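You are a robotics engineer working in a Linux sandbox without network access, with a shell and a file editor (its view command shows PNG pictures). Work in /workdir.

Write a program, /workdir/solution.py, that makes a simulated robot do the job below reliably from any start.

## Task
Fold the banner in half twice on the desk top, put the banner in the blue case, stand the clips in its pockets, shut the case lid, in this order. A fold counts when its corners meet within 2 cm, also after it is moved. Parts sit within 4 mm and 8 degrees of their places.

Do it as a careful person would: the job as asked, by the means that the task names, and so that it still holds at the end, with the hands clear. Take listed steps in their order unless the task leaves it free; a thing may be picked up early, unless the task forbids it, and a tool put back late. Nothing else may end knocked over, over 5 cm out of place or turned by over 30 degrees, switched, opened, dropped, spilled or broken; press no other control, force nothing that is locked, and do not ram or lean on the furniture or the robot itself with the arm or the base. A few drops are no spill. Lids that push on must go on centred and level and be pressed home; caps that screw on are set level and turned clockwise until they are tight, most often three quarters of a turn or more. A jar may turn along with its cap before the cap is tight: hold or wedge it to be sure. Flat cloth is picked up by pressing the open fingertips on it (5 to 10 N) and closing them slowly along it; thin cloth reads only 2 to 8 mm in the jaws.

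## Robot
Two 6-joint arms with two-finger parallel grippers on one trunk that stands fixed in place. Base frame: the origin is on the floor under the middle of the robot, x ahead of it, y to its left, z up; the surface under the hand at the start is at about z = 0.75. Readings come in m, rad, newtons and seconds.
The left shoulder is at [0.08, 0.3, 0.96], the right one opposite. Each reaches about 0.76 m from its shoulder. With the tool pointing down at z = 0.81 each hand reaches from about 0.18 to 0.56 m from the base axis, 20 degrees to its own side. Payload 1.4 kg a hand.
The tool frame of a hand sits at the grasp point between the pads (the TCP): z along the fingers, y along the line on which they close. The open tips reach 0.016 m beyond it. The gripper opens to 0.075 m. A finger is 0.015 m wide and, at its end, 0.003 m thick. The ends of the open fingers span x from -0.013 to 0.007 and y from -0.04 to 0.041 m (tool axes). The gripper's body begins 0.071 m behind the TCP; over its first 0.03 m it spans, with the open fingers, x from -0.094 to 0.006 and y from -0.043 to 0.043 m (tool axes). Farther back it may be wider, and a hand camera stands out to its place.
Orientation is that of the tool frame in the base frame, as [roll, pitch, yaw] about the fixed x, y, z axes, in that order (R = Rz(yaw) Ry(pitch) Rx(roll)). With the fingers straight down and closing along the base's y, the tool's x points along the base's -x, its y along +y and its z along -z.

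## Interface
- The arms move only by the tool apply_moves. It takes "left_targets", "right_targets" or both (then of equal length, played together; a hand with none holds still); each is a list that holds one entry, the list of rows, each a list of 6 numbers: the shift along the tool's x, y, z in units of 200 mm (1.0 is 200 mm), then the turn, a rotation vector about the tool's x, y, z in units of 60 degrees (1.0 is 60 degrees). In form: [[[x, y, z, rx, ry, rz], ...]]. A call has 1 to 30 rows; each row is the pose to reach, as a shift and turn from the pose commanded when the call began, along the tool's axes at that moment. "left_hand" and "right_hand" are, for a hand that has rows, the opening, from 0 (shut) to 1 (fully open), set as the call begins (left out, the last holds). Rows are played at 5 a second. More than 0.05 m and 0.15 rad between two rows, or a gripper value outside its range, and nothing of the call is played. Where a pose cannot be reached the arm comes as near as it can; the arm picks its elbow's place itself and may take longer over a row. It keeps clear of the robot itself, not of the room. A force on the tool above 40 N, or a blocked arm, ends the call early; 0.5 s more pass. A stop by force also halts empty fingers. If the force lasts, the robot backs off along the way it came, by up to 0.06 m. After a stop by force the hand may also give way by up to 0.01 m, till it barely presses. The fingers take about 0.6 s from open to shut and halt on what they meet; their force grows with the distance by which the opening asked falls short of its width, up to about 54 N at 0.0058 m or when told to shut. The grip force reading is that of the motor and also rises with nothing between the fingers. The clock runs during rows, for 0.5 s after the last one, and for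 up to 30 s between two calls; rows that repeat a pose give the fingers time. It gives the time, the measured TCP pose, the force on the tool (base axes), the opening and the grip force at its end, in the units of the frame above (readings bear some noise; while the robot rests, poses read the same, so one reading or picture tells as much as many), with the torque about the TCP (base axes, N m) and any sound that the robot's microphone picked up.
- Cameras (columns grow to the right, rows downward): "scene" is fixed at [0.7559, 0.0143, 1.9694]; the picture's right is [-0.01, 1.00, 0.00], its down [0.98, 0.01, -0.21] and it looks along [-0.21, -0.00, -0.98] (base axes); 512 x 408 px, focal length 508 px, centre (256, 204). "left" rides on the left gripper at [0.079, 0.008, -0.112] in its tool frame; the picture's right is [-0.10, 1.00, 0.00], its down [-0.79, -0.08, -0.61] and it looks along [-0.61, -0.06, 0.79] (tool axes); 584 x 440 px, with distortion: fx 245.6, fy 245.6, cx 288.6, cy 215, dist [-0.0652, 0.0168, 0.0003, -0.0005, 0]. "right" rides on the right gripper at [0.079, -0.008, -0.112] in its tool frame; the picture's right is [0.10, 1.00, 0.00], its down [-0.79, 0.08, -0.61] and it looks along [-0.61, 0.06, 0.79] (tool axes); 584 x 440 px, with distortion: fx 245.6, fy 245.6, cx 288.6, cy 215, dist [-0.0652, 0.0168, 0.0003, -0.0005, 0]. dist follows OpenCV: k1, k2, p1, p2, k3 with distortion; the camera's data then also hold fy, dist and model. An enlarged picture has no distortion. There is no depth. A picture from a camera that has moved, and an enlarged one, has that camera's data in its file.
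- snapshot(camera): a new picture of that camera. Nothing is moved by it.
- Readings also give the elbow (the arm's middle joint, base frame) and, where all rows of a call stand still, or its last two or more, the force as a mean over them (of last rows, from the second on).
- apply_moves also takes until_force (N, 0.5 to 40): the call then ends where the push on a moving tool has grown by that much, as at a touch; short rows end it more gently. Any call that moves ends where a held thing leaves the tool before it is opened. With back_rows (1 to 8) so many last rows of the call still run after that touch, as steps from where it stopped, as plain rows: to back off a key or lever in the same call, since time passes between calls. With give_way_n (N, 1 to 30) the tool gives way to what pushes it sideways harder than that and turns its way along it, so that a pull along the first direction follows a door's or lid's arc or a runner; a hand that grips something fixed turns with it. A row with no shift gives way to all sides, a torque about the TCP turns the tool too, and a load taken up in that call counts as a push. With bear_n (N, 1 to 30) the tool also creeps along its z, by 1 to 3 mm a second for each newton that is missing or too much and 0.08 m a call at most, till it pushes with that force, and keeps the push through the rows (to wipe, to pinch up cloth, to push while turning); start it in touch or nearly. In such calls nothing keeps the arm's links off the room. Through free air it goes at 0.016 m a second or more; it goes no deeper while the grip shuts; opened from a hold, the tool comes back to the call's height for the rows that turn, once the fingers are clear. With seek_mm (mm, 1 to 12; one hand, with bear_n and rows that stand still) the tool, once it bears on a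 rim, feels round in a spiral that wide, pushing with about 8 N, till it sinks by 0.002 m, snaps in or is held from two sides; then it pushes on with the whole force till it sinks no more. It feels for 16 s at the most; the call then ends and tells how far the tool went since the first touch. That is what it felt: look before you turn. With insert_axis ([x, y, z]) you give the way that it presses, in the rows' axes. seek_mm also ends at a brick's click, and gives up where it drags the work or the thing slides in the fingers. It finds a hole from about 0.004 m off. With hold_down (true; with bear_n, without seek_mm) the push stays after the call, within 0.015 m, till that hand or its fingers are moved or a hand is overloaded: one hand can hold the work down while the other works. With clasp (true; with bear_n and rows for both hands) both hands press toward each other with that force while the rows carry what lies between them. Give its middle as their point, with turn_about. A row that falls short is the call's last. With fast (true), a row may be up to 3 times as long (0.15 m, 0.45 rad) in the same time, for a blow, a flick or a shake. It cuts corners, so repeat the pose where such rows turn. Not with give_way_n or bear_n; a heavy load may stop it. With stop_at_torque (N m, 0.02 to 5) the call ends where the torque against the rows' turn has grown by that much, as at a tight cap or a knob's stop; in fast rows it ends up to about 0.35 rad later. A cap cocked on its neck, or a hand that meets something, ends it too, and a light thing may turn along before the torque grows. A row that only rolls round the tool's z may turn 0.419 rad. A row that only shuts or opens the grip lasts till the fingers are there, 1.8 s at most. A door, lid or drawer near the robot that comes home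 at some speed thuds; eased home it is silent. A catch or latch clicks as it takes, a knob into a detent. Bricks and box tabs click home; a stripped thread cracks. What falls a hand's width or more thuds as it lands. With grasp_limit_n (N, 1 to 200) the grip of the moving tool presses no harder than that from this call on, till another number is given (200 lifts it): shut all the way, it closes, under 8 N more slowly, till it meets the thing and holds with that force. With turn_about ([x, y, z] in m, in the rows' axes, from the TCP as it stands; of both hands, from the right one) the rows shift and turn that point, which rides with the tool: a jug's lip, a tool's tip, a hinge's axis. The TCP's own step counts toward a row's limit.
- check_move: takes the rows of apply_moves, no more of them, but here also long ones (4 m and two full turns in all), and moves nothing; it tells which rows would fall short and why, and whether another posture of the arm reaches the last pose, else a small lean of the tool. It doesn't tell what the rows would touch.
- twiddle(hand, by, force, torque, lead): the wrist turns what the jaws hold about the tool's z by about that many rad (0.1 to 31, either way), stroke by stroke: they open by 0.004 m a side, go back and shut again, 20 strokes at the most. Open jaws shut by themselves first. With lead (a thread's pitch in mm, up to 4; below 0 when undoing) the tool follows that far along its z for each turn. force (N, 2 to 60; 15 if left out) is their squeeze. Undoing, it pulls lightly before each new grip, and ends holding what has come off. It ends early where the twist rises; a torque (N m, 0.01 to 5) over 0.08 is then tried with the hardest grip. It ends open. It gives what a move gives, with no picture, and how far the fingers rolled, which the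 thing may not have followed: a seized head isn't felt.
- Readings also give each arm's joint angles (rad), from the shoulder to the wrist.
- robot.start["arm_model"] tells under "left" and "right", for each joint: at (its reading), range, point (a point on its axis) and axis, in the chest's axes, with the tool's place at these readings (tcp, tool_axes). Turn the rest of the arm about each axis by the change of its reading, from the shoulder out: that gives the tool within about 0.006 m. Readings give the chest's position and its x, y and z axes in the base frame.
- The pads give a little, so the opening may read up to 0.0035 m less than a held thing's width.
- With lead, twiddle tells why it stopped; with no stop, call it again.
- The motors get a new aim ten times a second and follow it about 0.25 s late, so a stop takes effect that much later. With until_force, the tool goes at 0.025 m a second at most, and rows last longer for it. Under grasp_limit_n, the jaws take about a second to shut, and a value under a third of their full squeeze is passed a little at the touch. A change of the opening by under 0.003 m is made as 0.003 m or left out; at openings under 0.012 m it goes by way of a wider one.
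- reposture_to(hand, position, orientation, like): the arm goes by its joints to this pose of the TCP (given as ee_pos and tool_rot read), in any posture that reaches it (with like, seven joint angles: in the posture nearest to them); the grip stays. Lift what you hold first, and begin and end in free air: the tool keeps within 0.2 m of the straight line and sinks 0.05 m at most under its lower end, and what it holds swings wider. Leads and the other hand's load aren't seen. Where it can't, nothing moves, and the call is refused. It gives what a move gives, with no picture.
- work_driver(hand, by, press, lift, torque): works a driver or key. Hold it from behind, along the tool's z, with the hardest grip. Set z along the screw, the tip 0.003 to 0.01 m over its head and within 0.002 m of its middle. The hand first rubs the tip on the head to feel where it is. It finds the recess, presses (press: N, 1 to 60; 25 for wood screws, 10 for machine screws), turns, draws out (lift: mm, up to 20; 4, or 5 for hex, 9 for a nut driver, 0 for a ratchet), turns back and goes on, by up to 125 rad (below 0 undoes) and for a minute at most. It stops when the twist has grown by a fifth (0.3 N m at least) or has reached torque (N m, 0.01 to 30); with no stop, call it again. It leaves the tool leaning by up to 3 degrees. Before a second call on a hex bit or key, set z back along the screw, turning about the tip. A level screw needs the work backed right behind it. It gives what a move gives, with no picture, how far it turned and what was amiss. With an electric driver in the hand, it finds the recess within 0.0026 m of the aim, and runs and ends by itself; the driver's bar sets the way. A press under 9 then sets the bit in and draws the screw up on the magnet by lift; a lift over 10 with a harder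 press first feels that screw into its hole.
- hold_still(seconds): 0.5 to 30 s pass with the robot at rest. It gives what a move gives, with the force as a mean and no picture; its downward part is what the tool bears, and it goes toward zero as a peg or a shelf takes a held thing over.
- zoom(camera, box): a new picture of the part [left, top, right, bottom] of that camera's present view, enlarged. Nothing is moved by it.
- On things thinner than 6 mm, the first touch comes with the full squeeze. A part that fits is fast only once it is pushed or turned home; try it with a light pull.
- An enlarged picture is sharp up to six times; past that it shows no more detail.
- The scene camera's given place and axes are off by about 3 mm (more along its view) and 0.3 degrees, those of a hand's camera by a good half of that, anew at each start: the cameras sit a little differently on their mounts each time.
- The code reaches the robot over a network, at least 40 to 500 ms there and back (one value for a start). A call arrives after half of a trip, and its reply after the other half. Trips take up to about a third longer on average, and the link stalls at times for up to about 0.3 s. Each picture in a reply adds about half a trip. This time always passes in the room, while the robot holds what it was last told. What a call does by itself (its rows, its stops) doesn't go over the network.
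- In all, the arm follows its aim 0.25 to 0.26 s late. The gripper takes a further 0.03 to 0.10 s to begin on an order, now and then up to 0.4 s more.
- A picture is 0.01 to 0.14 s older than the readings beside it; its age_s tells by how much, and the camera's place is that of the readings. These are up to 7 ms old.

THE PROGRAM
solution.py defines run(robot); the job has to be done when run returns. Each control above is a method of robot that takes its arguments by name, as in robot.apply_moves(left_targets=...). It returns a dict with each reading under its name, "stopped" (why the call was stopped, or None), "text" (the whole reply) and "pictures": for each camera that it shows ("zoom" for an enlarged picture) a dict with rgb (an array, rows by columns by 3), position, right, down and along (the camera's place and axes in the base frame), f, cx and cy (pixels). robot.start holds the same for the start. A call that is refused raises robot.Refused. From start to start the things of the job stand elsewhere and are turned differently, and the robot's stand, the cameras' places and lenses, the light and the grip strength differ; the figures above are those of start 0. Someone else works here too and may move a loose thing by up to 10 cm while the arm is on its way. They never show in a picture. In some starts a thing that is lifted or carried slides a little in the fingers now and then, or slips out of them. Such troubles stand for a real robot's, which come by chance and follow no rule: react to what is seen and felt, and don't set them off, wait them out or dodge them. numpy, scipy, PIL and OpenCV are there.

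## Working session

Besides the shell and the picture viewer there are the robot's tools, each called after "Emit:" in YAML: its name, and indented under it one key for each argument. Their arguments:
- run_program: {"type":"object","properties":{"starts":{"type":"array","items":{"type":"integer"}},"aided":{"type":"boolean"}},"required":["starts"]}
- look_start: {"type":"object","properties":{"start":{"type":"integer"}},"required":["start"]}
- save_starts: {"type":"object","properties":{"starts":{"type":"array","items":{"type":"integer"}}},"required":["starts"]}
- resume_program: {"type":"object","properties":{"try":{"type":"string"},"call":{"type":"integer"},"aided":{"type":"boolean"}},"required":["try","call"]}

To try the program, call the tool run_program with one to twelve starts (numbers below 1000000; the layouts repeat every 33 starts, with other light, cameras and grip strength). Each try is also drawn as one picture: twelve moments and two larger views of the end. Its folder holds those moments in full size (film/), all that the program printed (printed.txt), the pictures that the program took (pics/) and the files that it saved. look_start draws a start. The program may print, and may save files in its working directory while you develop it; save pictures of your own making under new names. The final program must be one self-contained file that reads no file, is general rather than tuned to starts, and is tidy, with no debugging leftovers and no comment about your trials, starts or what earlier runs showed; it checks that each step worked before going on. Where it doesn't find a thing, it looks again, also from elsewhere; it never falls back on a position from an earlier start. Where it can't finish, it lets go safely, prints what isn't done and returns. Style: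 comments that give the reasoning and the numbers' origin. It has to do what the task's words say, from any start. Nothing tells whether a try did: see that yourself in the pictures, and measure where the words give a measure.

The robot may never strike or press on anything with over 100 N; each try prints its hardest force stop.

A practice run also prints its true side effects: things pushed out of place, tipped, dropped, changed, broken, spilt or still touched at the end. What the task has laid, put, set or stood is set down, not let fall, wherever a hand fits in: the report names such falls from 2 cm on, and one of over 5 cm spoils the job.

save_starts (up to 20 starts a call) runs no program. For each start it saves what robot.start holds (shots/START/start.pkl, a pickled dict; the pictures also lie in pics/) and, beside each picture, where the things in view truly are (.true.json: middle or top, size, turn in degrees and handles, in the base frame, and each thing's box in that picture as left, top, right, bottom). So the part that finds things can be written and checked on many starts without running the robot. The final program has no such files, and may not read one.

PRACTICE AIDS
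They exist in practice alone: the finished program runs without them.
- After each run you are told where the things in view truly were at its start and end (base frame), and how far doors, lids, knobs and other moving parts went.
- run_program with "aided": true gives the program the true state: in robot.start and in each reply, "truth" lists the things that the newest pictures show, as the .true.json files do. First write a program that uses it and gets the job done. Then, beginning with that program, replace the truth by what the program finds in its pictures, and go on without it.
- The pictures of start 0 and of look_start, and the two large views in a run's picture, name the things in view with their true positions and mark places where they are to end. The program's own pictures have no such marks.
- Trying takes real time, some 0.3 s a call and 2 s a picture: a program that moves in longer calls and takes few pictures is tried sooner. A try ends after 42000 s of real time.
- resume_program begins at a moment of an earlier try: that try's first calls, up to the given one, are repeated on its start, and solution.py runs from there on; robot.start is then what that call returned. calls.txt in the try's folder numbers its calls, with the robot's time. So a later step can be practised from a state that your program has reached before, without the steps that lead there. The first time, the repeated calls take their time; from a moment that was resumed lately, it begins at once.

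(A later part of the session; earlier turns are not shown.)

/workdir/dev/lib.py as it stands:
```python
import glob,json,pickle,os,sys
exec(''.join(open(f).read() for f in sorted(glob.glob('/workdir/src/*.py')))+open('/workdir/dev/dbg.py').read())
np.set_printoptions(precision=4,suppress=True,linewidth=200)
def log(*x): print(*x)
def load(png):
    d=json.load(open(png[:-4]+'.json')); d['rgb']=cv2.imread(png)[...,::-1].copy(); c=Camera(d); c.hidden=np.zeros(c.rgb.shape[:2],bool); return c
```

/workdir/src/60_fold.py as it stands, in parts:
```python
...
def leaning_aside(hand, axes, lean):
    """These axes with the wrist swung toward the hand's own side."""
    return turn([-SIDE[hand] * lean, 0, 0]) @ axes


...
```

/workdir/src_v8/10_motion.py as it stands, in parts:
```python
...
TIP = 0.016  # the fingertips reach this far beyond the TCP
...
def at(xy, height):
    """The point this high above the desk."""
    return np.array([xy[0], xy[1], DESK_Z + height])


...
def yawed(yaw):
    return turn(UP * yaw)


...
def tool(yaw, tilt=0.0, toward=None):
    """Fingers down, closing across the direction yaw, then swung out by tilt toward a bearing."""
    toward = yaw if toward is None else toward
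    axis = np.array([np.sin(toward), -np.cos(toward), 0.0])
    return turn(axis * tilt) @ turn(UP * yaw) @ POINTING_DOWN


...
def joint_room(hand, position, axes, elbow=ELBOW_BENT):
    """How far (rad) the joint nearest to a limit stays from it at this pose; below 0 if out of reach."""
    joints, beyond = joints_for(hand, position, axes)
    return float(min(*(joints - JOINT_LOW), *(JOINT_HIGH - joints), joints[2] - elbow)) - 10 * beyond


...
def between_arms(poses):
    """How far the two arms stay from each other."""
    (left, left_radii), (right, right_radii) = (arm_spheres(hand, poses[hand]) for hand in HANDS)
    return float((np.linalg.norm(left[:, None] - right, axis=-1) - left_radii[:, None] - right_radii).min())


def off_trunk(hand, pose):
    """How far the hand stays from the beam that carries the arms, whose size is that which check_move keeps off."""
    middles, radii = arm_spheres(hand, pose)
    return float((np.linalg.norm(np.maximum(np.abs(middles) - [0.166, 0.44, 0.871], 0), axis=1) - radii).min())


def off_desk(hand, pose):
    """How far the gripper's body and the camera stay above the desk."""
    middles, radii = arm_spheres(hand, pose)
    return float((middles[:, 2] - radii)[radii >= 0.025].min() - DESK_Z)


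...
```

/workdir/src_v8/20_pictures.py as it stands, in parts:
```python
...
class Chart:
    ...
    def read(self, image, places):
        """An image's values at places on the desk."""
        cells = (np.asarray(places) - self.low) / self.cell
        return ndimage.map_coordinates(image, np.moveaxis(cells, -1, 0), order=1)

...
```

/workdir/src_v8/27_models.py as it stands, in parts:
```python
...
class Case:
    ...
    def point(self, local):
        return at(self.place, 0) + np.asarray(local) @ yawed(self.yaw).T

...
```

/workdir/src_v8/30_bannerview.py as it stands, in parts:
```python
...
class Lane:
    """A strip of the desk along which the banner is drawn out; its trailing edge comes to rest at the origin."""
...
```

```bash
cd /workdir; cat > dev/k2.py <<'E'
exec(open('dev/lib.py').read())
def tipp(xy,h,axes): return at(xy,h)-TIP*axes[:,2],axes
def best(x,y,slant,inset=.015):
    lane=Lane([x,y],slant); out=[]
    for tl in (-.3,-.15,0,.08,.15,.3):
        Ls=[tipp(lane.point(.139),h,tool(slant,tl)) for h in (0,.025,-.02)]
        if min(joint_room('left',*L) for L in Ls)<.08: continue
        for tr,ln in product((.3,.45,.6,.75,.9),(0,.15,.3,.45,.6)):
            ax=yawed(slant)@leaning_aside('right',tool(0,tr),ln)
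            R=tipp(lane.point(inset),.006+.007*abs(ax[2,0])+.03*abs(ax[2,1]),ax)
            if joint_room('right',*R)<.08 or off_trunk('right',R)<.018 or off_desk('right',R)<.008: continue
            room=min(between_arms({'left':L,'right':R}) for L in Ls[:2])
            if room>.022: out.append((2*ln+abs(tl)+.3*tr,tl,tr,ln))
    return min(out)[1:] if out else None
for slant in (0,.25):
  for x in (.28,.31,.34,.36):
    print(slant,x,' '.join(f"{y:.2f}:"+(lambda b:'-' if b is None else '%g/%g/%g'%b)(best(x,y,slant)) for y in (-.1,-.05,0,.05,.1,.15,.2,.25,.3)))
E
python3 dev/k2.py; cat src/70_clips.py
```

```text
0 0.28 -0.10:- -0.05:- 0.00:- 0.05:- 0.10:- 0.15:- 0.20:- 0.25:- 0.30:-
0 0.31 -0.10:- -0.05:- 0.00:- 0.05:- 0.10:- 0.15:- 0.20:- 0.25:- 0.30:-
0 0.34 -0.10:- -0.05:- 0.00:- 0.05:- 0.10:0/0.75/0 0.15:0/0.75/0 0.20:-0.15/0.75/0.45 0.25:-0.15/0.6/0.6 0.30:-0.15/0.6/0.6
0 0.36 -0.10:- -0.05:- 0.00:- 0.05:- 0.10:0.08/0.9/0.15 0.15:0/0.9/0.15 0.20:0/0.9/0.15 0.25:0/0.9/0.3 0.30:0/0.9/0.45
0.25 0.28 -0.10:- -0.05:- 0.00:- 0.05:- 0.10:- 0.15:- 0.20:- 0.25:- 0.30:-
0.25 0.31 -0.10:- -0.05:- 0.00:- 0.05:- 0.10:-0.3/0.45/0.45 0.15:-0.3/0.45/0.45 0.20:-0.3/0.45/0.45 0.25:-0.3/0.45/0.45 0.30:-0.3/0.45/0.6
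0.25 0.34 -0.10:- -0.05:- 0.00:0.08/0.9/0.15 0.05:0/0.75/0 0.10:0/0.75/0 0.15:0/0.75/0 0.20:0/0.75/0 0.25:0/0.9/0.15 0.30:0/0.9/0.3
0.25 0.36 -0.10:- -0.05:- 0.00:- 0.05:0/0.75/0 0.10:0/0.75/0 0.15:0/0.75/0 0.20:0/0.75/0 0.25:0/0.9/0.15 0.30:0/0.9/0.3
# ---------------------------------------------------------------------------------------------
# The clips
# ---------------------------------------------------------------------------------------------

CLIP_GRIP_HEIGHT = 0.016  # of the fingertips over the clip's foot: they stay above the pockets' frame
CLIP_HOVER = 0.045  # from here the hand camera sees all of the clip past the fingers
CLIP_PACE = 0.25  # a clip that slips out at this speed is too slow to topple
# A pocket leaves 1.2 mm a side and the arm hits a place to about 2 mm, so the clip goes in leaning, one corner first.
# Across and along the pocket: the lean, how far from the far walls the corner enters, how far past them the hand aims.
POCKET_LEAN, POCKET_ENTRY, POCKET_OVER = np.array([0.2, 0.16]), 0.005, np.array([0.007, 0.01])
POCKET_PRESS = 0.003  # the hand aims this far under what the clip rides on


class Hold:
    """A way for a hand to hold a clip: the hand's yaw and tilt, and the clip's yaw against the hand's."""

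    def __init__(self, hand, yaw, tilt, twist, opening):
        self.hand, self.yaw, self.tilt, self.twist, self.opening = hand, yaw, tilt, twist, opening
        self.high = 0.0  # how much higher than planned the fingers took it

    def pose(self, place, yaw, rise=0.0):
        """The hand's pose when the held clip stands at a place. Tilted fingers reach a little past its middle."""
        axes = tool(yaw, self.tilt)
        past, lower = (0.006 * self.tilt, 0.004) if self.tilt else (-0.003, 0.0)
        return at(place + past * heading(yaw), CLIP_GRIP_HEIGHT - lower + rise) - TIP * axes[:, 2], axes


class PocketView:
    """A pocket and the held clip as one picture shows both, so that the errors of arm and camera drop out.

    The seat is the shift of the clip's foot from the TCP and its turn, in the tool's axes.
    """

    def __init__(self, floor, axes, seat):
        self.floor, self.axes, self.seat = floor, axes, seat

    def foot(self, pose):
        """Where the clip's foot is against the pocket's floor when the hand has this pose."""
        return (pose[0] + pose[1] @ self.seat[:3] - self.floor) @ self.axes

    def pose(self, yaw, shift, height, lean=(0, 0)):
        """The hand's pose with the clip's foot this far from the pocket's floor, and its top leaning that way."""
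        axes = self.axes @ turn(np.append(across(lean), 0)) @ tool(yaw) @ turn(-self.seat[3:])
        return self.floor + self.axes @ np.append(shift, height) - axes @ self.seat[:3], axes


class ClipHands(Crew):
    """Picks clips up, moves them about the desk and stands them in the pockets."""

    def __init__(self, arms, eyes):
        super().__init__(arms, eyes)
        self.others, self.outline = [], np.zeros((0, 2))  # the clips and the banner that a hand has to keep off

    def survey(self, count):
        """The clips on the desk; if the scene camera shows fewer than so many, the hands' cameras look too."""
        self.park()
        clips = self.eyes.clips()
        for camera in self.other_views() if len(clips) < count else ():
            clips += [new for new in self.eyes.clips(camera)
                      if new.match > 0.6 and all(norm(new.place - clip.place) > 0.035 for clip in clips)]
            if len(clips) >= count:
                break
        return clips

    def room(self, hand, pose, opening):
        """How far fingers, gripper and camera stay from the case and from what lies on the desk, taken as 35 mm high."""
        fingers = [[x, side * (opening / 2 + 0.006), 0.008, 0.007] for side in (-1, 1) for x in (-0.008, 0.003)]
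        spheres = np.vstack([fingers, HAND_SPHERES[[0, 1, 2, 3, 8, 9]]])
        middles = pose[0] + spheres[:, :3] @ pose[1].T
        things = np.vstack([self.outline] + [other.solid().edges()[0][:, :2] for other in self.others])
        level = np.linalg.norm(middles[:, None, :2] - things, axis=-1).min(1, initial=1)
        gaps = np.hypot(level, np.maximum(middles[:, 2] - DESK_Z - 0.035, 0)) - spheres[:, 3]
        return min(gaps.min(), self.case.clearance(hand, pose), off_trunk(hand, pose))

    def hold_for(self, hand, clip, then=None):
        """The best way to take a clip, with which the hand can also stand it at the place then; None if there is none.

        The right hand takes it as the pockets need it: upright and across its width.
        """
        out, best, least = outward(hand, clip.place), None, np.inf
        ways = product(range(4), (0, -0.25, 0.25, -0.5, 0.5), np.arange(0, 0.91, 0.1))
        for quarter, off, tilt in ways if hand == "left" else product((0, 2), [0], [0]):
            yaw = out + wrap(clip.yaw + quarter * np.pi / 2 + off - out)
            cost = 1.2 * (quarter % 2) + 4 * abs(off) + 2 * tilt + 0.3 * abs(yaw - out)
            if cost > least or abs(yaw - out) > MOST_TWIST:
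                continue
            width = 2 * (CLIP_HALF[0] * abs(np.sin(yaw - clip.yaw)) + CLIP_HALF[1] * abs(np.cos(yaw - clip.yaw)))
            hold = Hold(hand, yaw, tilt, quarter * np.pi / 2, width + (0.01 if clip.foot > 0 else 0.018))
            poses = [hold.pose(clip.place, yaw)] + ([] if then is None else [hold.pose(then, outward(hand, then))])
            if min(joint_room(hand, *pose, elbow=0) for pose in poses) > 0.05:
                cost += 200 * max(0.0, 0.008 - self.room(hand, poses[0], hold.opening)) - 4 * min(joint_room(hand, *poses[0]) - 0.1, 0)
                if cost < least:
                    best, least = hold, cost
        return best

    def sight(self, hand, clip):
        """The clip nearest to an expected one as the hand's camera shows it, or None."""
        camera = self.eyes.from_hand(hand)
        patches = [patch for patch in orange_patches(camera) if norm(patch[0] - clip.place) < 0.15]
        if not patches:
            return None
        seen = fit_clip(camera, *min(patches, key=lambda patch: norm(patch[0] - clip.place)), clip.foot, 0.005)
        log('sight', hand[0], mm(seen.place - clip.place), round(np.degrees(seen.yaw)), 'foot', mm(seen.foot), round(seen.match, 2))
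        return seen if seen.match > 0.45 else None

    def pick(self, hand, clip, then=None):
        """Returns the hold, or None if the clip wasn't got. It may have been moved meanwhile, so the hand looks first."""
        arms = self.arms
        for _ in range(3):
            self.others = [other for other in self.others if norm(other.place - clip.place) > 0.022]
            hold = self.hold_for(hand, clip, then)
            if hold is None:
                return None
            self.travel({hand: within_reach(hand, hold.pose(clip.place, hold.yaw, CLIP_HOVER))}, {hand: hold.opening}, wait=1)
            seen = self.sight(hand, clip)
            if seen is None:
                return None
            turned = wrap(seen.yaw - clip.yaw, np.pi)
            if norm(seen.place - clip.place) < 0.02 and abs(turned) < 0.25:
                break
            clip = Clip(*seen.place, seen.yaw, clip.foot)
        else:
            return None
        hold.yaw += turned
        arms.go(hand, within_reach(hand, hold.pose(seen.place, hold.yaw, seen.foot + 0.025)), speed=0.1, wait=1)
        lag = (arms.aim[hand][0] - arms.pose(hand)[0])[:2]
        arms.go(hand, hold.pose(seen.place + lag, hold.yaw, seen.foot), speed=0.06)
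        log('pick', hand[0], mm(seen.place), 'yaw', round(np.degrees(hold.yaw)), 'tilt', round(hold.tilt, 1), 'twist', round(hold.twist, 1), 'off', mm(arms.pose(hand)[0] - hold.pose(seen.place, hold.yaw, seen.foot)[0]))
        arms.grip({hand: 0.0}, grasp_limit_n=30)
        hold.high = arms.pose(hand)[0][2] - hold.pose(seen.place, hold.yaw, seen.foot)[0][2]
        log('gap', arms.gap(hand))
        if self.has_clip(hand):
            return hold
        arms.grip({hand: hold.opening})
        return None

    def has_clip(self, hand):
        return 0.019 < self.arms.gap(hand) < 0.05

    def put(self, hold, place, yaw):
        """Stand the held clip on the desk, with the hand at the given yaw. Returns whether it came along."""
        arms, hand = self.arms, hold.hand
        if self.travel({hand: within_reach(hand, hold.pose(place, yaw, 0.02))}, height=0.09, pace=CLIP_PACE):
            arms.grip({hand: 0.0})
        if not self.has_clip(hand):
            return False
        # Aiming a little into the desk, the soft arm makes sure that the clip stands before the fingers open.
        arms.go(hand, within_reach(hand, hold.pose(place, yaw, 0.012)), hold.pose(place, yaw, hold.high - 0.005), speed=[0.15, 0.05])
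        log('put', hand[0], mm(place), 'off', mm(arms.pose(hand)[0] - hold.pose(place, yaw, hold.high)[0]), arms.state[hand + '_force'])
        arms.grip({hand: hold.opening})
        arms.go(hand, within_reach(hand, hold.pose(place, yaw, 0.04)), speed=0.12)
        return True

    def clear_lane(self):
        """Move the clips that stand where the banner has to be spread into a row at the desk top's left end."""
        side, moved = self.eyes.first_case.place[1], False
        for _ in range(8):
            clips = self.survey(len(POCKET_YS))
            self.outline = self.eyes.banner().line[::5]
            inside = [clip for clip in clips if clip.place[1] < side + 0.72
                      and (clip.place[0] < self.edge + 0.4 or np.linalg.norm(self.outline - clip.place, axis=1).min(initial=1) < 0.05)]
            if not inside:
                break
            clip = max(inside, key=lambda clip: clip.place[1] - clip.place[0])
            self.others = [other for other in clips if other is not clip]
            spots = [np.array([self.edge + x, side + y]) for y in (0.785, 0.86) for x in np.arange(0.045, 0.34, 0.01)]
            spot = next(spot for spot in spots if all(norm(spot - other.place) > 0.068 for other in self.others))
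            hold = self.pick("left", clip, spot)
            if hold:
                self.put(hold, spot, outward("left", spot))
            moved = True
        self.outline = self.outline[:0]
        return moved

    def set_out(self, hold):
        """Stand the held clip where the right hand can take it upright. Returns it, or None if it was lost."""
        best, least = None, np.inf
        for x, y in product(np.arange(0.05, 0.3, 0.02), np.arange(0.21, 0.6, 0.02)):
            place = np.array([self.edge + x, self.case.place[1] + y])
            cost = max(norm(place - ARM_ROOT["right"]) - 0.42, 0) * 20 + norm(place - ARM_ROOT[hold.hand])
            if cost < least and all(norm(place - other.place) > 0.085 for other in self.others):
                # Its length is to point toward the right arm, as far as the hand's yaw allows.
                out = outward(hold.hand, place)
                yaw = out + np.clip(wrap(outward("right", place) + hold.twist - out, np.pi), hold.tilt - 1.3, 1.3 - hold.tilt)
                pose = hold.pose(place, yaw)
                if joint_room(hold.hand, *pose) > 0.1 and self.room(hold.hand, pose, hold.opening) > 0.01:
                    best, least = (place, yaw), cost
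        return Clip(*best[0], best[1] - hold.twist) if self.put(hold, *best) else None

    def view_pocket(self, pocket, seat):
        """What the right hand's camera shows of a pocket and the held clip, or None."""
        camera, (point, axes) = self.eyes.from_hand("right"), self.arms.pose("right")
        case = self.eyes.case_from("right", camera)
        if case is None:
            return None
        screen = CASE_BODY.placed(*case).as_screen()
        seat, _, match = fit_edges(lambda v: (CLIP.placed(point + axes @ v[:3], axes @ turn(v[3:]) @ POINTING_DOWN) + screen, camera),
                                   seat, [0.003, 0.002, 0.002, 0.01, 0.04, 0.01], orangeness(camera.rgb), (14, 7, 4, 3), camera.hidden)
        view = PocketView(case[0] + case[1] @ [POCKET_X, pocket, CASE_FLOOR], case[1], seat)
        log('  seat', (seat[:3] * 1000).round(1), np.degrees(seat[3:]).round(1), round(match, 2), 'off', mm(view.foot((point, axes))))
        dbg_pocket(self, pocket)
        return view if match > 0.35 else None

    def insert(self, hold, pocket, yaw):
        """Stand the clip that the right hand holds in a pocket; yaw is the hand's against the case. Returns whether it is in."""
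        arms = self.arms
        seat = np.array([-0.003, 0, TIP + CLIP_GRIP_HEIGHT + hold.high, 0, 0, 0])
        above = self.case.point([POCKET_X, pocket, seat[2] + CASE_RIM + 0.012]), tool(self.case.yaw + yaw)
        if self.travel({"right": above}, height=0.095, wait=1, pace=CLIP_PACE):
            return False
        view = self.view_pocket(pocket, seat)
        # Leaning away from the case's near wall and toward its middle keeps the fingers off the walls.
        way, half = np.array([1.0, -np.sign(pocket)]), np.array(CLIP_HALF[::-1])
        lean, entry, over = POCKET_LEAN * way, -POCKET_ENTRY * way, POCKET_OVER * way
        # The foot's heights at which the low corner is on the floor, level with the frame, and the high edges rest on the frame.
        down = half @ POCKET_LEAN
        level = down + FRAME_TOP - CASE_FLOOR
        deep, shallow = np.sort(level - (half + POCKET_HALF - POCKET_ENTRY) * POCKET_LEAN)
        # The low corner dips in; sliding on, it meets the pocket's two walls, and the high edges slip off the frame.
        steps = [(entry, shallow, lean), ([over[0], entry[1]], deep, lean), (over * [0.7, 1], deep - 0.002, lean),
                 (0.0012 * way, down, lean), (0 * way, 0, 0 * lean)]
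        for attempt in range(4):
            if view is None:
                return False
            if attempt:
                arms.go("right", view.pose(yaw, [0, 0], level + 0.015), speed=0.06)
            arms.go("right", view.pose(yaw, entry, level + 0.012, lean), view.pose(yaw, entry, level + 0.005, lean), speed=0.04, wait=1)
            view = self.view_pocket(pocket, view.seat)
            if view is None:
                return False
            lag = arms.aim["right"][0] - arms.pose("right")[0]
            for shift, height, leaning in steps:
                point, axes = view.pose(yaw, shift, height - POCKET_PRESS, leaning)
                if arms.go("right", (point + lag, axes), speed=0.025):
                    break
            log('  in', mm(view.foot(arms.pose("right"))), arms.state['right_force'])
            if self.has_clip("right") and view.foot(arms.pose("right"))[2] < 0.004:
                arms.grip({"right": 0.031})
                arms.go("right", raised(arms.aim["right"], 0.05), speed=0.08)
                dbg_seated(self, pocket)
                return True
        return False

    def stand_clips(self):
        """Each clip goes from the left hand over the desk to the right one, which alone reaches all pockets."""
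        for _ in range(12):
            self.park()
            self.locate_case()
            filled, astray = self.eyes.clips_at_case()
            # The hand faces the way that its wrist turns most easily, and has the filled pockets behind it.
            side = 1 if outward("right", self.case.point([POCKET_X, 0, 0])) > self.case.yaw else -1
            empty = [pocket for pocket in POCKET_YS[::side] if pocket not in filled]
            if not empty:
                return
            self.others = astray or self.survey(len(empty))
            if not self.others:
                raise Trouble("a clip is not to be seen")
            clip = min(self.others, key=lambda clip: norm(clip.place - ARM_ROOT["right"]))
            if not astray and norm(clip.place - ARM_ROOT["right"]) > 0.46:
                hold = self.pick("left", min(self.others, key=lambda clip: norm(clip.place - ARM_ROOT["left"])))
                clip = hold and self.set_out(hold)
                self.park()
            hold = clip and self.pick("right", clip)
            if hold and not self.insert(hold, empty[0], side * np.pi / 2) and self.has_clip("right"):
                self.set_out(hold)
        raise Trouble("not all clips would go into the pockets")
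```

```bash
cd /workdir; cat > dev/k3.py <<'E'
exec(open('dev/lib.py').read())
def tipp(xy,h,axes): return at(xy,h)-TIP*axes[:,2],axes
def best(x,y,slant,inset=.016,hs=(0,.035)):
    lane=Lane([x,y],slant); out=[]
    for tl in (-.3,-.15,0,.15,.3):
        Ls=[tipp(lane.point(.139),h,tool(slant,tl)) for h in (0,.025,-.02)]
        if min(joint_room('left',*L) for L in Ls)<.08: continue
        for ll,tr,ln in product((0,.15,.3,.45,.6,.75),(0,.15,.3,.45,.6,.75),(0,.15,.3,.45)):
            c=2*ll+1.5*ln+abs(tl)+.2*tr
            if out and c>=min(out)[0]: continue
            L=tipp(lane.point(.139),.01,yawed(slant)@leaning_aside('left',tool(0,tl),ll))
            ax=yawed(slant)@leaning_aside('right',tool(0,tr),ln)
            Rs=[tipp(lane.point(inset),h+.006+.007*abs(ax[2,0])+.03*abs(ax[2,1]),ax) for h in hs]; R=Rs[0]
            if joint_room('left',*L)<.08 or joint_room('right',*R)<.08 or off_trunk('right',R)<.018 or off_desk('right',R)<.008: continue
            room=min(between_arms({'left':L,'right':R}) for R in Rs)
            if room>.025: out.append((c,tl,ll,tr,ln))
    return min(out)[1:] if out else None
for hs in ((0,.03),(0,.04,.08)):
 print(hs)
 for slant in (0,.25):
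  for x in (.29,.315,.34,.365):
    print(slant,x,' '.join(f"{y:.2f}:"+(lambda b:'-' if b is None else '%g,%g/%g,%g'%b)(best(x,y,slant,hs=hs)).replace('0.','.').ljust(16) for y in (-.05,0,.05,.1,.15,.2,.25,.3)))
E
python3 dev/k3.py
```

```text
(0, 0.03)
0 0.29 -0.05:-                0.00:0,.75/0,.45      0.05:-.15,.6/0,.45    0.10:-.15,.6/0,.45    0.15:-.3,.6/0,.3      0.20:-.3,.6/0,.3      0.25:-                0.30:-               
0 0.315 -0.05:-                0.00:.15,.75/.3,.45   0.05:0,.6/.3,.45      0.10:-.15,.45/.3,.45  0.15:-.15,.45/.3,.45  0.20:-.15,.45/.3,.45  0.25:-.15,.45/.3,.45  0.30:-               
0 0.34 -0.05:-                0.00:.15,.75/.75,.3   0.05:.15,.75/.75,.3   0.10:0,.45/.75,.3     0.15:0,.45/.75,.3     0.20:0,.45/.75,.3     0.25:0,.45/.75,.3     0.30:.15,.75/.75,.45 
0 0.365 -0.05:-                0.00:-                0.05:.15,.75/.75,.3   0.10:.15,.75/.75,.3   0.15:0,.45/.75,.3     0.20:0,.45/.75,.3     0.25:0,.45/.75,.45    0.30:-               
0.25 0.29 -0.05:0,.75/0,.45      0.00:-.15,.6/0,.45    0.05:-.3,.6/.15,.15   0.10:-.3,.6/.15,.15   0.15:-.3,.6/.15,.15   0.20:-.3,.45/.15,.45  0.25:-                0.30:-               
0.25 0.315 -0.05:.15,.75/.3,.45   0.00:0,.6/.3,.45      0.05:-.15,.45/.45,.3  0.10:-.15,.45/.45,.3  0.15:-.3,0/.45,.45    0.20:-.3,0/.45,.45    0.25:-.3,.15/.45,.45  0.30:-               
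0.25 0.34 -0.05:-                0.00:.15,.75/.75,.3   0.05:0,.45/.75,.3     0.10:-.15,0/.75,.15   0.15:-.15,0/.75,.15   0.20:-.15,0/.75,.3    0.25:-.15,0/.75,.45   0.30:-.15,.15/.75,.45
0.25 0.365 -0.05:-                0.00:.15,.75/.75,.3   0.05:.15,.75/.75,.3   0.10:0,.45/.75,.3     0.15:0,.45/.75,.3     0.20:-.15,0/.75,.45   0.25:-.15,.15/.6,.45  0.30:0,.45/.75,.45   
(0, 0.04, 0.08)
0 0.29 -0.05:-                0.00:0,.75/0,.45      0.05:-.15,.6/0,.45    0.10:-.15,.6/0,.45    0.15:-.3,.6/0,.3      0.20:-.15,.6/0,.45    0.25:-                0.30:-               
0 0.315 -0.05:-                0.00:.15,.75/.3,.45   0.05:0,.6/.3,.45      0.10:-.15,.45/.3,.45  0.15:-.15,.45/.3,.45  0.20:-.15,.45/.3,.45  0.25:0,.6/.3,.45      0.30:-               
0 0.34 -0.05:-                0.00:.15,.75/.75,.3   0.05:.15,.75/.75,.3   0.10:0,.6/.75,.15     0.15:0,.45/.75,.45    0.20:0,.45/.75,.45    0.25:0,.6/.3,.45      0.30:-               
0 0.365 -0.05:-                0.00:-                0.05:.15,.75/.75,.3   0.10:.15,.75/.75,.3   0.15:0,.45/.75,.45    0.20:0,.45/.75,.45    0.25:0,.75/.45,.45    0.30:-               
0.25 0.29 -0.05:0,.75/0,.45      0.00:-.15,.6/0,.45    0.05:-.3,.6/.15,.15   0.10:-.3,.6/.15,.15   0.15:-.3,.6/.15,.15   0.20:-.3,.45/.15,.45  0.25:-                0.30:-               
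0.25 0.315 -0.05:.15,.75/.3,.45   0.00:0,.6/.3,.45      0.05:-.15,.3/.45,.45  0.10:-.15,.3/.45,.45  0.15:-.3,0/.45,.45    0.20:-.3,.15/.45,.45  0.25:-.15,.3/.45,.45  0.30:-               
0.25 0.34 -0.05:-                0.00:.15,.75/.75,.3   0.05:0,.6/.75,.15     0.10:-.15,0/.75,.3    0.15:-.15,0/.75,.3    0.20:-.15,0/.75,.45   0.25:-.15,.3/.45,.45  0.30:0,.45/.75,.45   
0.25 0.365 -0.05:-                0.00:.15,.75/.75,.3   0.05:.15,.75/.75,.3   0.10:0,.6/.75,.15     0.15:0,.6/.75,.15     0.20:-.15,.15/.6,.45  0.25:-.15,.3/.45,.45  0.30:0,.6/.75,.45    
```

```bash
cd /workdir; ls; wc -l src/*.py
```

```text
__pycache__
dev
old
pics
runs
shots
solution.py
src
src_v1
src_v2
src_v3
src_v4
src_v5
src_v6
src_v7
src_v8
start0
v
   393 src/10_motion.py
   109 src/20_pictures.py
   132 src/25_fitting.py
    72 src/27_models.py
   162 src/30_bannerview.py
    62 src/35_clipview.py
   170 src/40_eyes.py
    91 src/45_calibration.py
    98 src/48_crew.py
   300 src/50_cloth.py
   255 src/55_spread.py
   166 src/60_fold.py
    64 src/65_stow.py
   266 src/70_clips.py
   106 src/80_lid.py
  2446 total
```

```bash
cd /workdir; cat src/60_fold.py
```

```text
# ---------------------------------------------------------------------------------------------
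# Folding
# ---------------------------------------------------------------------------------------------

OVERDRAW = 0.03  # the folded banner is drawn on by this much while it is laid down, which pulls it straight
CREASE_IN = -0.007  # added to a pleat's inset, this puts the fingers onto the crease itself
KEEL_IN, KEEL_OPEN, KEEL_HIGH, KEEL_RISE = 0.02, 0.06, 0.015, 0.005
KEEL_DRAG = 0.008  # drawn this far by the middle of its crease, the strip's halves swing back and raise a ridge between them


def leaning_aside(hand, axes, lean):
    """These axes with the wrist swung toward the hand's own side."""
    return turn([-SIDE[hand] * lean, 0, 0]) @ axes


class Keel:
    """The ridge across the strip's middle: the left hand raises it at the crease and makes way, the right takes its open end."""

    def __init__(self, strip, pinch, tilt, leans):
        self.pinch, self.tilt, self.place = pinch, tilt, strip.point(KEEL_IN)
        self.held = pinch.anchor + KEEL_DRAG * strip.ahead
        self.axes = {"left": leaning_aside("left", pinch.pose(0)[1], leans[0]), "right": leaning_aside("right", tool(strip.slant, tilt), leans[1])}
        self.cost = pinch.cost + 0.5 * leans[0] + 1.5 * leans[1] + abs(tilt - 0.3)

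    def holding(self):
        axes = self.axes["left"]
        return at(self.held, KEEL_HIGH) - TIP * axes[:, 2], axes

    def taking(self, height, opening=KEEL_OPEN):
        """The right hand's pose with the lowest corner of its fingertips this far above the desk."""
        axes = self.axes["right"]
        return at(self.place, height + opening / 2 * abs(axes[2, 1]) + 0.007 * abs(axes[2, 0])) - TIP * axes[:, 2], axes

    def grasp(self):
        # So near each other, the hands have to lean apart.
        axes = {"left": tool(np.pi / 2, min(self.pinch.tilt, -0.3)), "right": tool(np.pi / 2, max(self.tilt, 0.45))}
        return Grasp(axes, dict.fromkeys(HANDS, 0.0), LONG / 2 - PLEAT_HEIGHT).spanning(norm(self.held - self.place))


class Folder(Spreader):
    """Each fold: pinch a pleat at both ends of its line and lift it, so that the halves hang down alike, then lay them down.

    The corners are never gripped: they hang free and trail side by side.
    """

    def drawing_up(self, grasp, lane):
        """Stations that let the hanging halves down before the desk's edge, draw them up over it and round into a lane.

        Set down on the desk's top instead, the lower half's edge would often be tucked under.
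        """
        drop, inside = grasp.drop, np.sign(lane.slant) * (grasp.span / 2 + PLEAT_INSET)
        pivot = lane.point(-OVERDRAW, inside)
        slants = np.linspace(0, lane.slant, 1 + int(np.ceil(abs(lane.slant) / 0.3)))
        arc = [Lane(pivot - inside * across(heading(slant)), slant) for slant in slants]
        brink = self.edge - arc[0].origin[0]
        over = [(brink - self.overhang, drop + 0.04), (brink - self.overhang, drop - 0.04), (brink + 0.3 * drop, drop - 0.045)]
        # The heights follow the curve in which a dragged cloth hangs.
        down = [(0.82 * drop - OVERDRAW / 2, 0.42 * drop), (drop - 0.012, 0.025), (drop, 0.012)]
        return ([(arc[0], *station) for station in over] + [(way, 0.58 * drop, 0.68 * drop) for way in arc]
                + [(lane, *station) for station in down])

    def best_fold_lane(self, grasp, lanes, onward, least=np.inf):
        def hardest(lane):
            stations = self.drawing_up(grasp, lane)
            return stations[-1], stations[1], stations[-3]

        return self.best_lane(grasp, lanes, hardest, onward, least)

    def lay_folded(self, grasp, lane):
        """Lift the pleat that both hands hold and lay the halves down in the lane. Returns whether they held on."""
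        arms, stations = self.arms, self.drawing_up(grasp, lane)
        # Up on the spot at first, so that neither half is rolled over on the desk.
        spot = self.hands_lane()
        if not (self.hang(grasp, Lane(spot.origin, 0.3 * spot.slant), 0, 0.8 * grasp.drop, 0.12)
                and self.hang(grasp, *stations[0]) and self.carry([arms.aim], wait=5)):
            return False
        dbg_halves(self, 'still', stations[0][0])
        if not self.carry([grasp.poses(*station) for station in stations[1:]], 0.1):
            return False
        dbg_halves(self, 'down', lane)
        self.release(dict.fromkeys(HANDS, lane.ahead), 0.04)
        return True

    def fold_once(self, sheet):
        """Long side onto long side. Returns the strip if the corners meet, else None."""
        best, least = None, np.inf
        onward = lru_cache(None)(lambda lane: pinching_cost(self.keels(lane, SHORT / 2)))
        lanes = self.lanes((LONG, LONG), SHORT / 2, [0.0], (0.035, 0.06))
        for pinches in islice(self.pairs(sheet.on_sides(SHORT / 2), ON_FLAT, PLEAT), 8):
            grasp = Grasp.of(pinches, SHORT / 2 - PLEAT_HEIGHT)
            lane, cost = self.best_fold_lane(grasp, lanes, onward, least - pinching_cost(pinches))
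            if lane:
                best, least = (pinches, grasp, lane), cost + pinching_cost(pinches)
        log('plan', best and ([(mm(p.tip.place), round(np.degrees(p.yaw)), p.tilt) for p in best[0]], mm(best[2].origin)), round(least, 1))
        if best and self.pinch(best[0], flat=True):
            self.lay_folded(*best[1:])
        self.let_go()
        strip = self.measure()
        return strip if dbg_fold(self, 1, strip) else None

    def packet_pinches(self, tip):
        """The right hand's pinches at the middle of the packet's side, tilted enough to pass the open lid, best first."""
        return [p for p in self.pinch_choices("right", tip, ON_PACKET, SCOOP, 4) if p.closing @ across(heading(p.yaw)) > 0 and p.tilt > 0.2]

    def keels(self, strip, depth):
        """The best way to take a strip of this depth by its middle, in a list that is empty if there is none."""
        def can_hold(hand, pose):
            return joint_room(hand, *pose) > 0.08 and off_trunk(hand, pose) > TRUNK_ROOM and off_desk(hand, pose) > 0.008

        def can_take(keel):
            left, rights = keel.holding(), [keel.taking(height) for height in (0.1, 0.05, -0.01)]
            return (can_hold("left", left) and can_hold("right", rights[1]) and can_hold("right", rights[2])
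                    and all(between_arms({"left": left, "right": right}) > ARM_ROOM + 0.005 for right in rights))

        pinches = [p for p in self.pinch_choices("left", strip.ends(depth - CREASE_IN)[0], ON_FLAT, MIDDLE, 2) if abs(p.yaw) < 1]
        ways = product(pinches[:1], (0, 0.15, 0.3, 0.45), product(np.arange(0, 0.91, 0.15), np.arange(0, 0.61, 0.1)))
        return list(islice(filter(can_take, sorted((Keel(strip, *way) for way in ways), key=lambda keel: keel.cost)), 1))

    def take_keel(self, keel):
        """Shut the fingers on the ridge just above the flat cloth: pressing, they would slide the upper layer over the lower."""
        arms = self.arms
        if self.travel({"right": keel.taking(0.04)}, {"right": KEEL_OPEN}, 0.11, wait=1):
            return False
        arms.settle(["right"], 0.003)
        dbg_hover(self, "right"); log('   hover', mm(arms.pose("right")[0] - arms.aim["right"][0]))
        for height in np.arange(0.014, -0.03, -0.005):
            if arms.go("right", keel.taking(height), speed=0.1):
                return False
            lag = arms.pose("right")[0][2] - arms.aim["right"][0][2]
            log('   floor', mm(height), mm(arms.pose("right")[0] - arms.aim["right"][0]))
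            if lag > 0.007:
                break
        height += lag + KEEL_RISE
        arms.go("right", keel.taking(height), speed=0.05)
        arms.settle(["right"], 0.0015)
        dbg_hover(self, "right"); log('   risen', mm(arms.pose("right")[0] - arms.aim["right"][0]))
        for opening in np.array([2, 1, 0]) * KEEL_OPEN / 3:
            arms.play({"right": [keel.taking(height, opening)]}, {"right": opening}, grasp_limit_n=30, despite=("left the tool",))
        dbg_hover(self, "right"); log('   shut', mm(arms.pose("right")[0] - arms.aim["right"][0]))
        return self.holds("right", 0.0011)

    def ease_of_stowing(self, lane):
        """What it costs to take the packet by its crease and to steer it into the case, where it lies in a lane."""
        crease = lane.ends(LONG / 2)[0]
        return pinching_cost(self.packet_pinches(crease)[:1]) + 2 * abs(lane.slant + np.pi / 2) + 5 * abs(crease.place[0] - self.case.place[0] - BAY_X)

    def fold_again(self, strip):
        """One end of the strip onto the other. Returns the packet if the corners meet, else None.

        From above, the fingers would catch only the upper layer at the open side. So the pleat is begun at the crease,
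        where the layers are one, and raised right across before the second hand takes it.
        """
        keels = self.keels(strip, strip.depth)
        if not keels:
            return None
        keel, grasp = keels[0], keels[0].grasp()
        lanes = self.lanes((SHORT / 2, SHORT / 2), LONG / 2, np.arange(-1.5, -0.5, 0.15), (0.04, 0.07))
        lane, cost = self.best_fold_lane(grasp, lanes, self.ease_of_stowing)
        log('plan', mm(keel.held), keel.pinch.tilt, mm(keel.place), keel.tilt, [round(float(np.arcsin(keel.axes[h][1, 2])), 2) for h in HANDS], mm(lane.origin), round(lane.slant, 2), round(cost, 1))
        if self.pinch([keel.pinch], flat=True) and not dbg_keel(self, 'pleat', strip):
            if not (self.arms.go("left", keel.holding(), speed=0.15) or dbg_keel(self, 'drawn', strip)) and self.take_keel(keel):
                dbg_keel(self, 'taken', strip)
                self.lay_folded(grasp, lane)
        self.let_go()
        packet = self.measure(lane.slant)
        return packet if dbg_fold(self, 2, packet) else None
```

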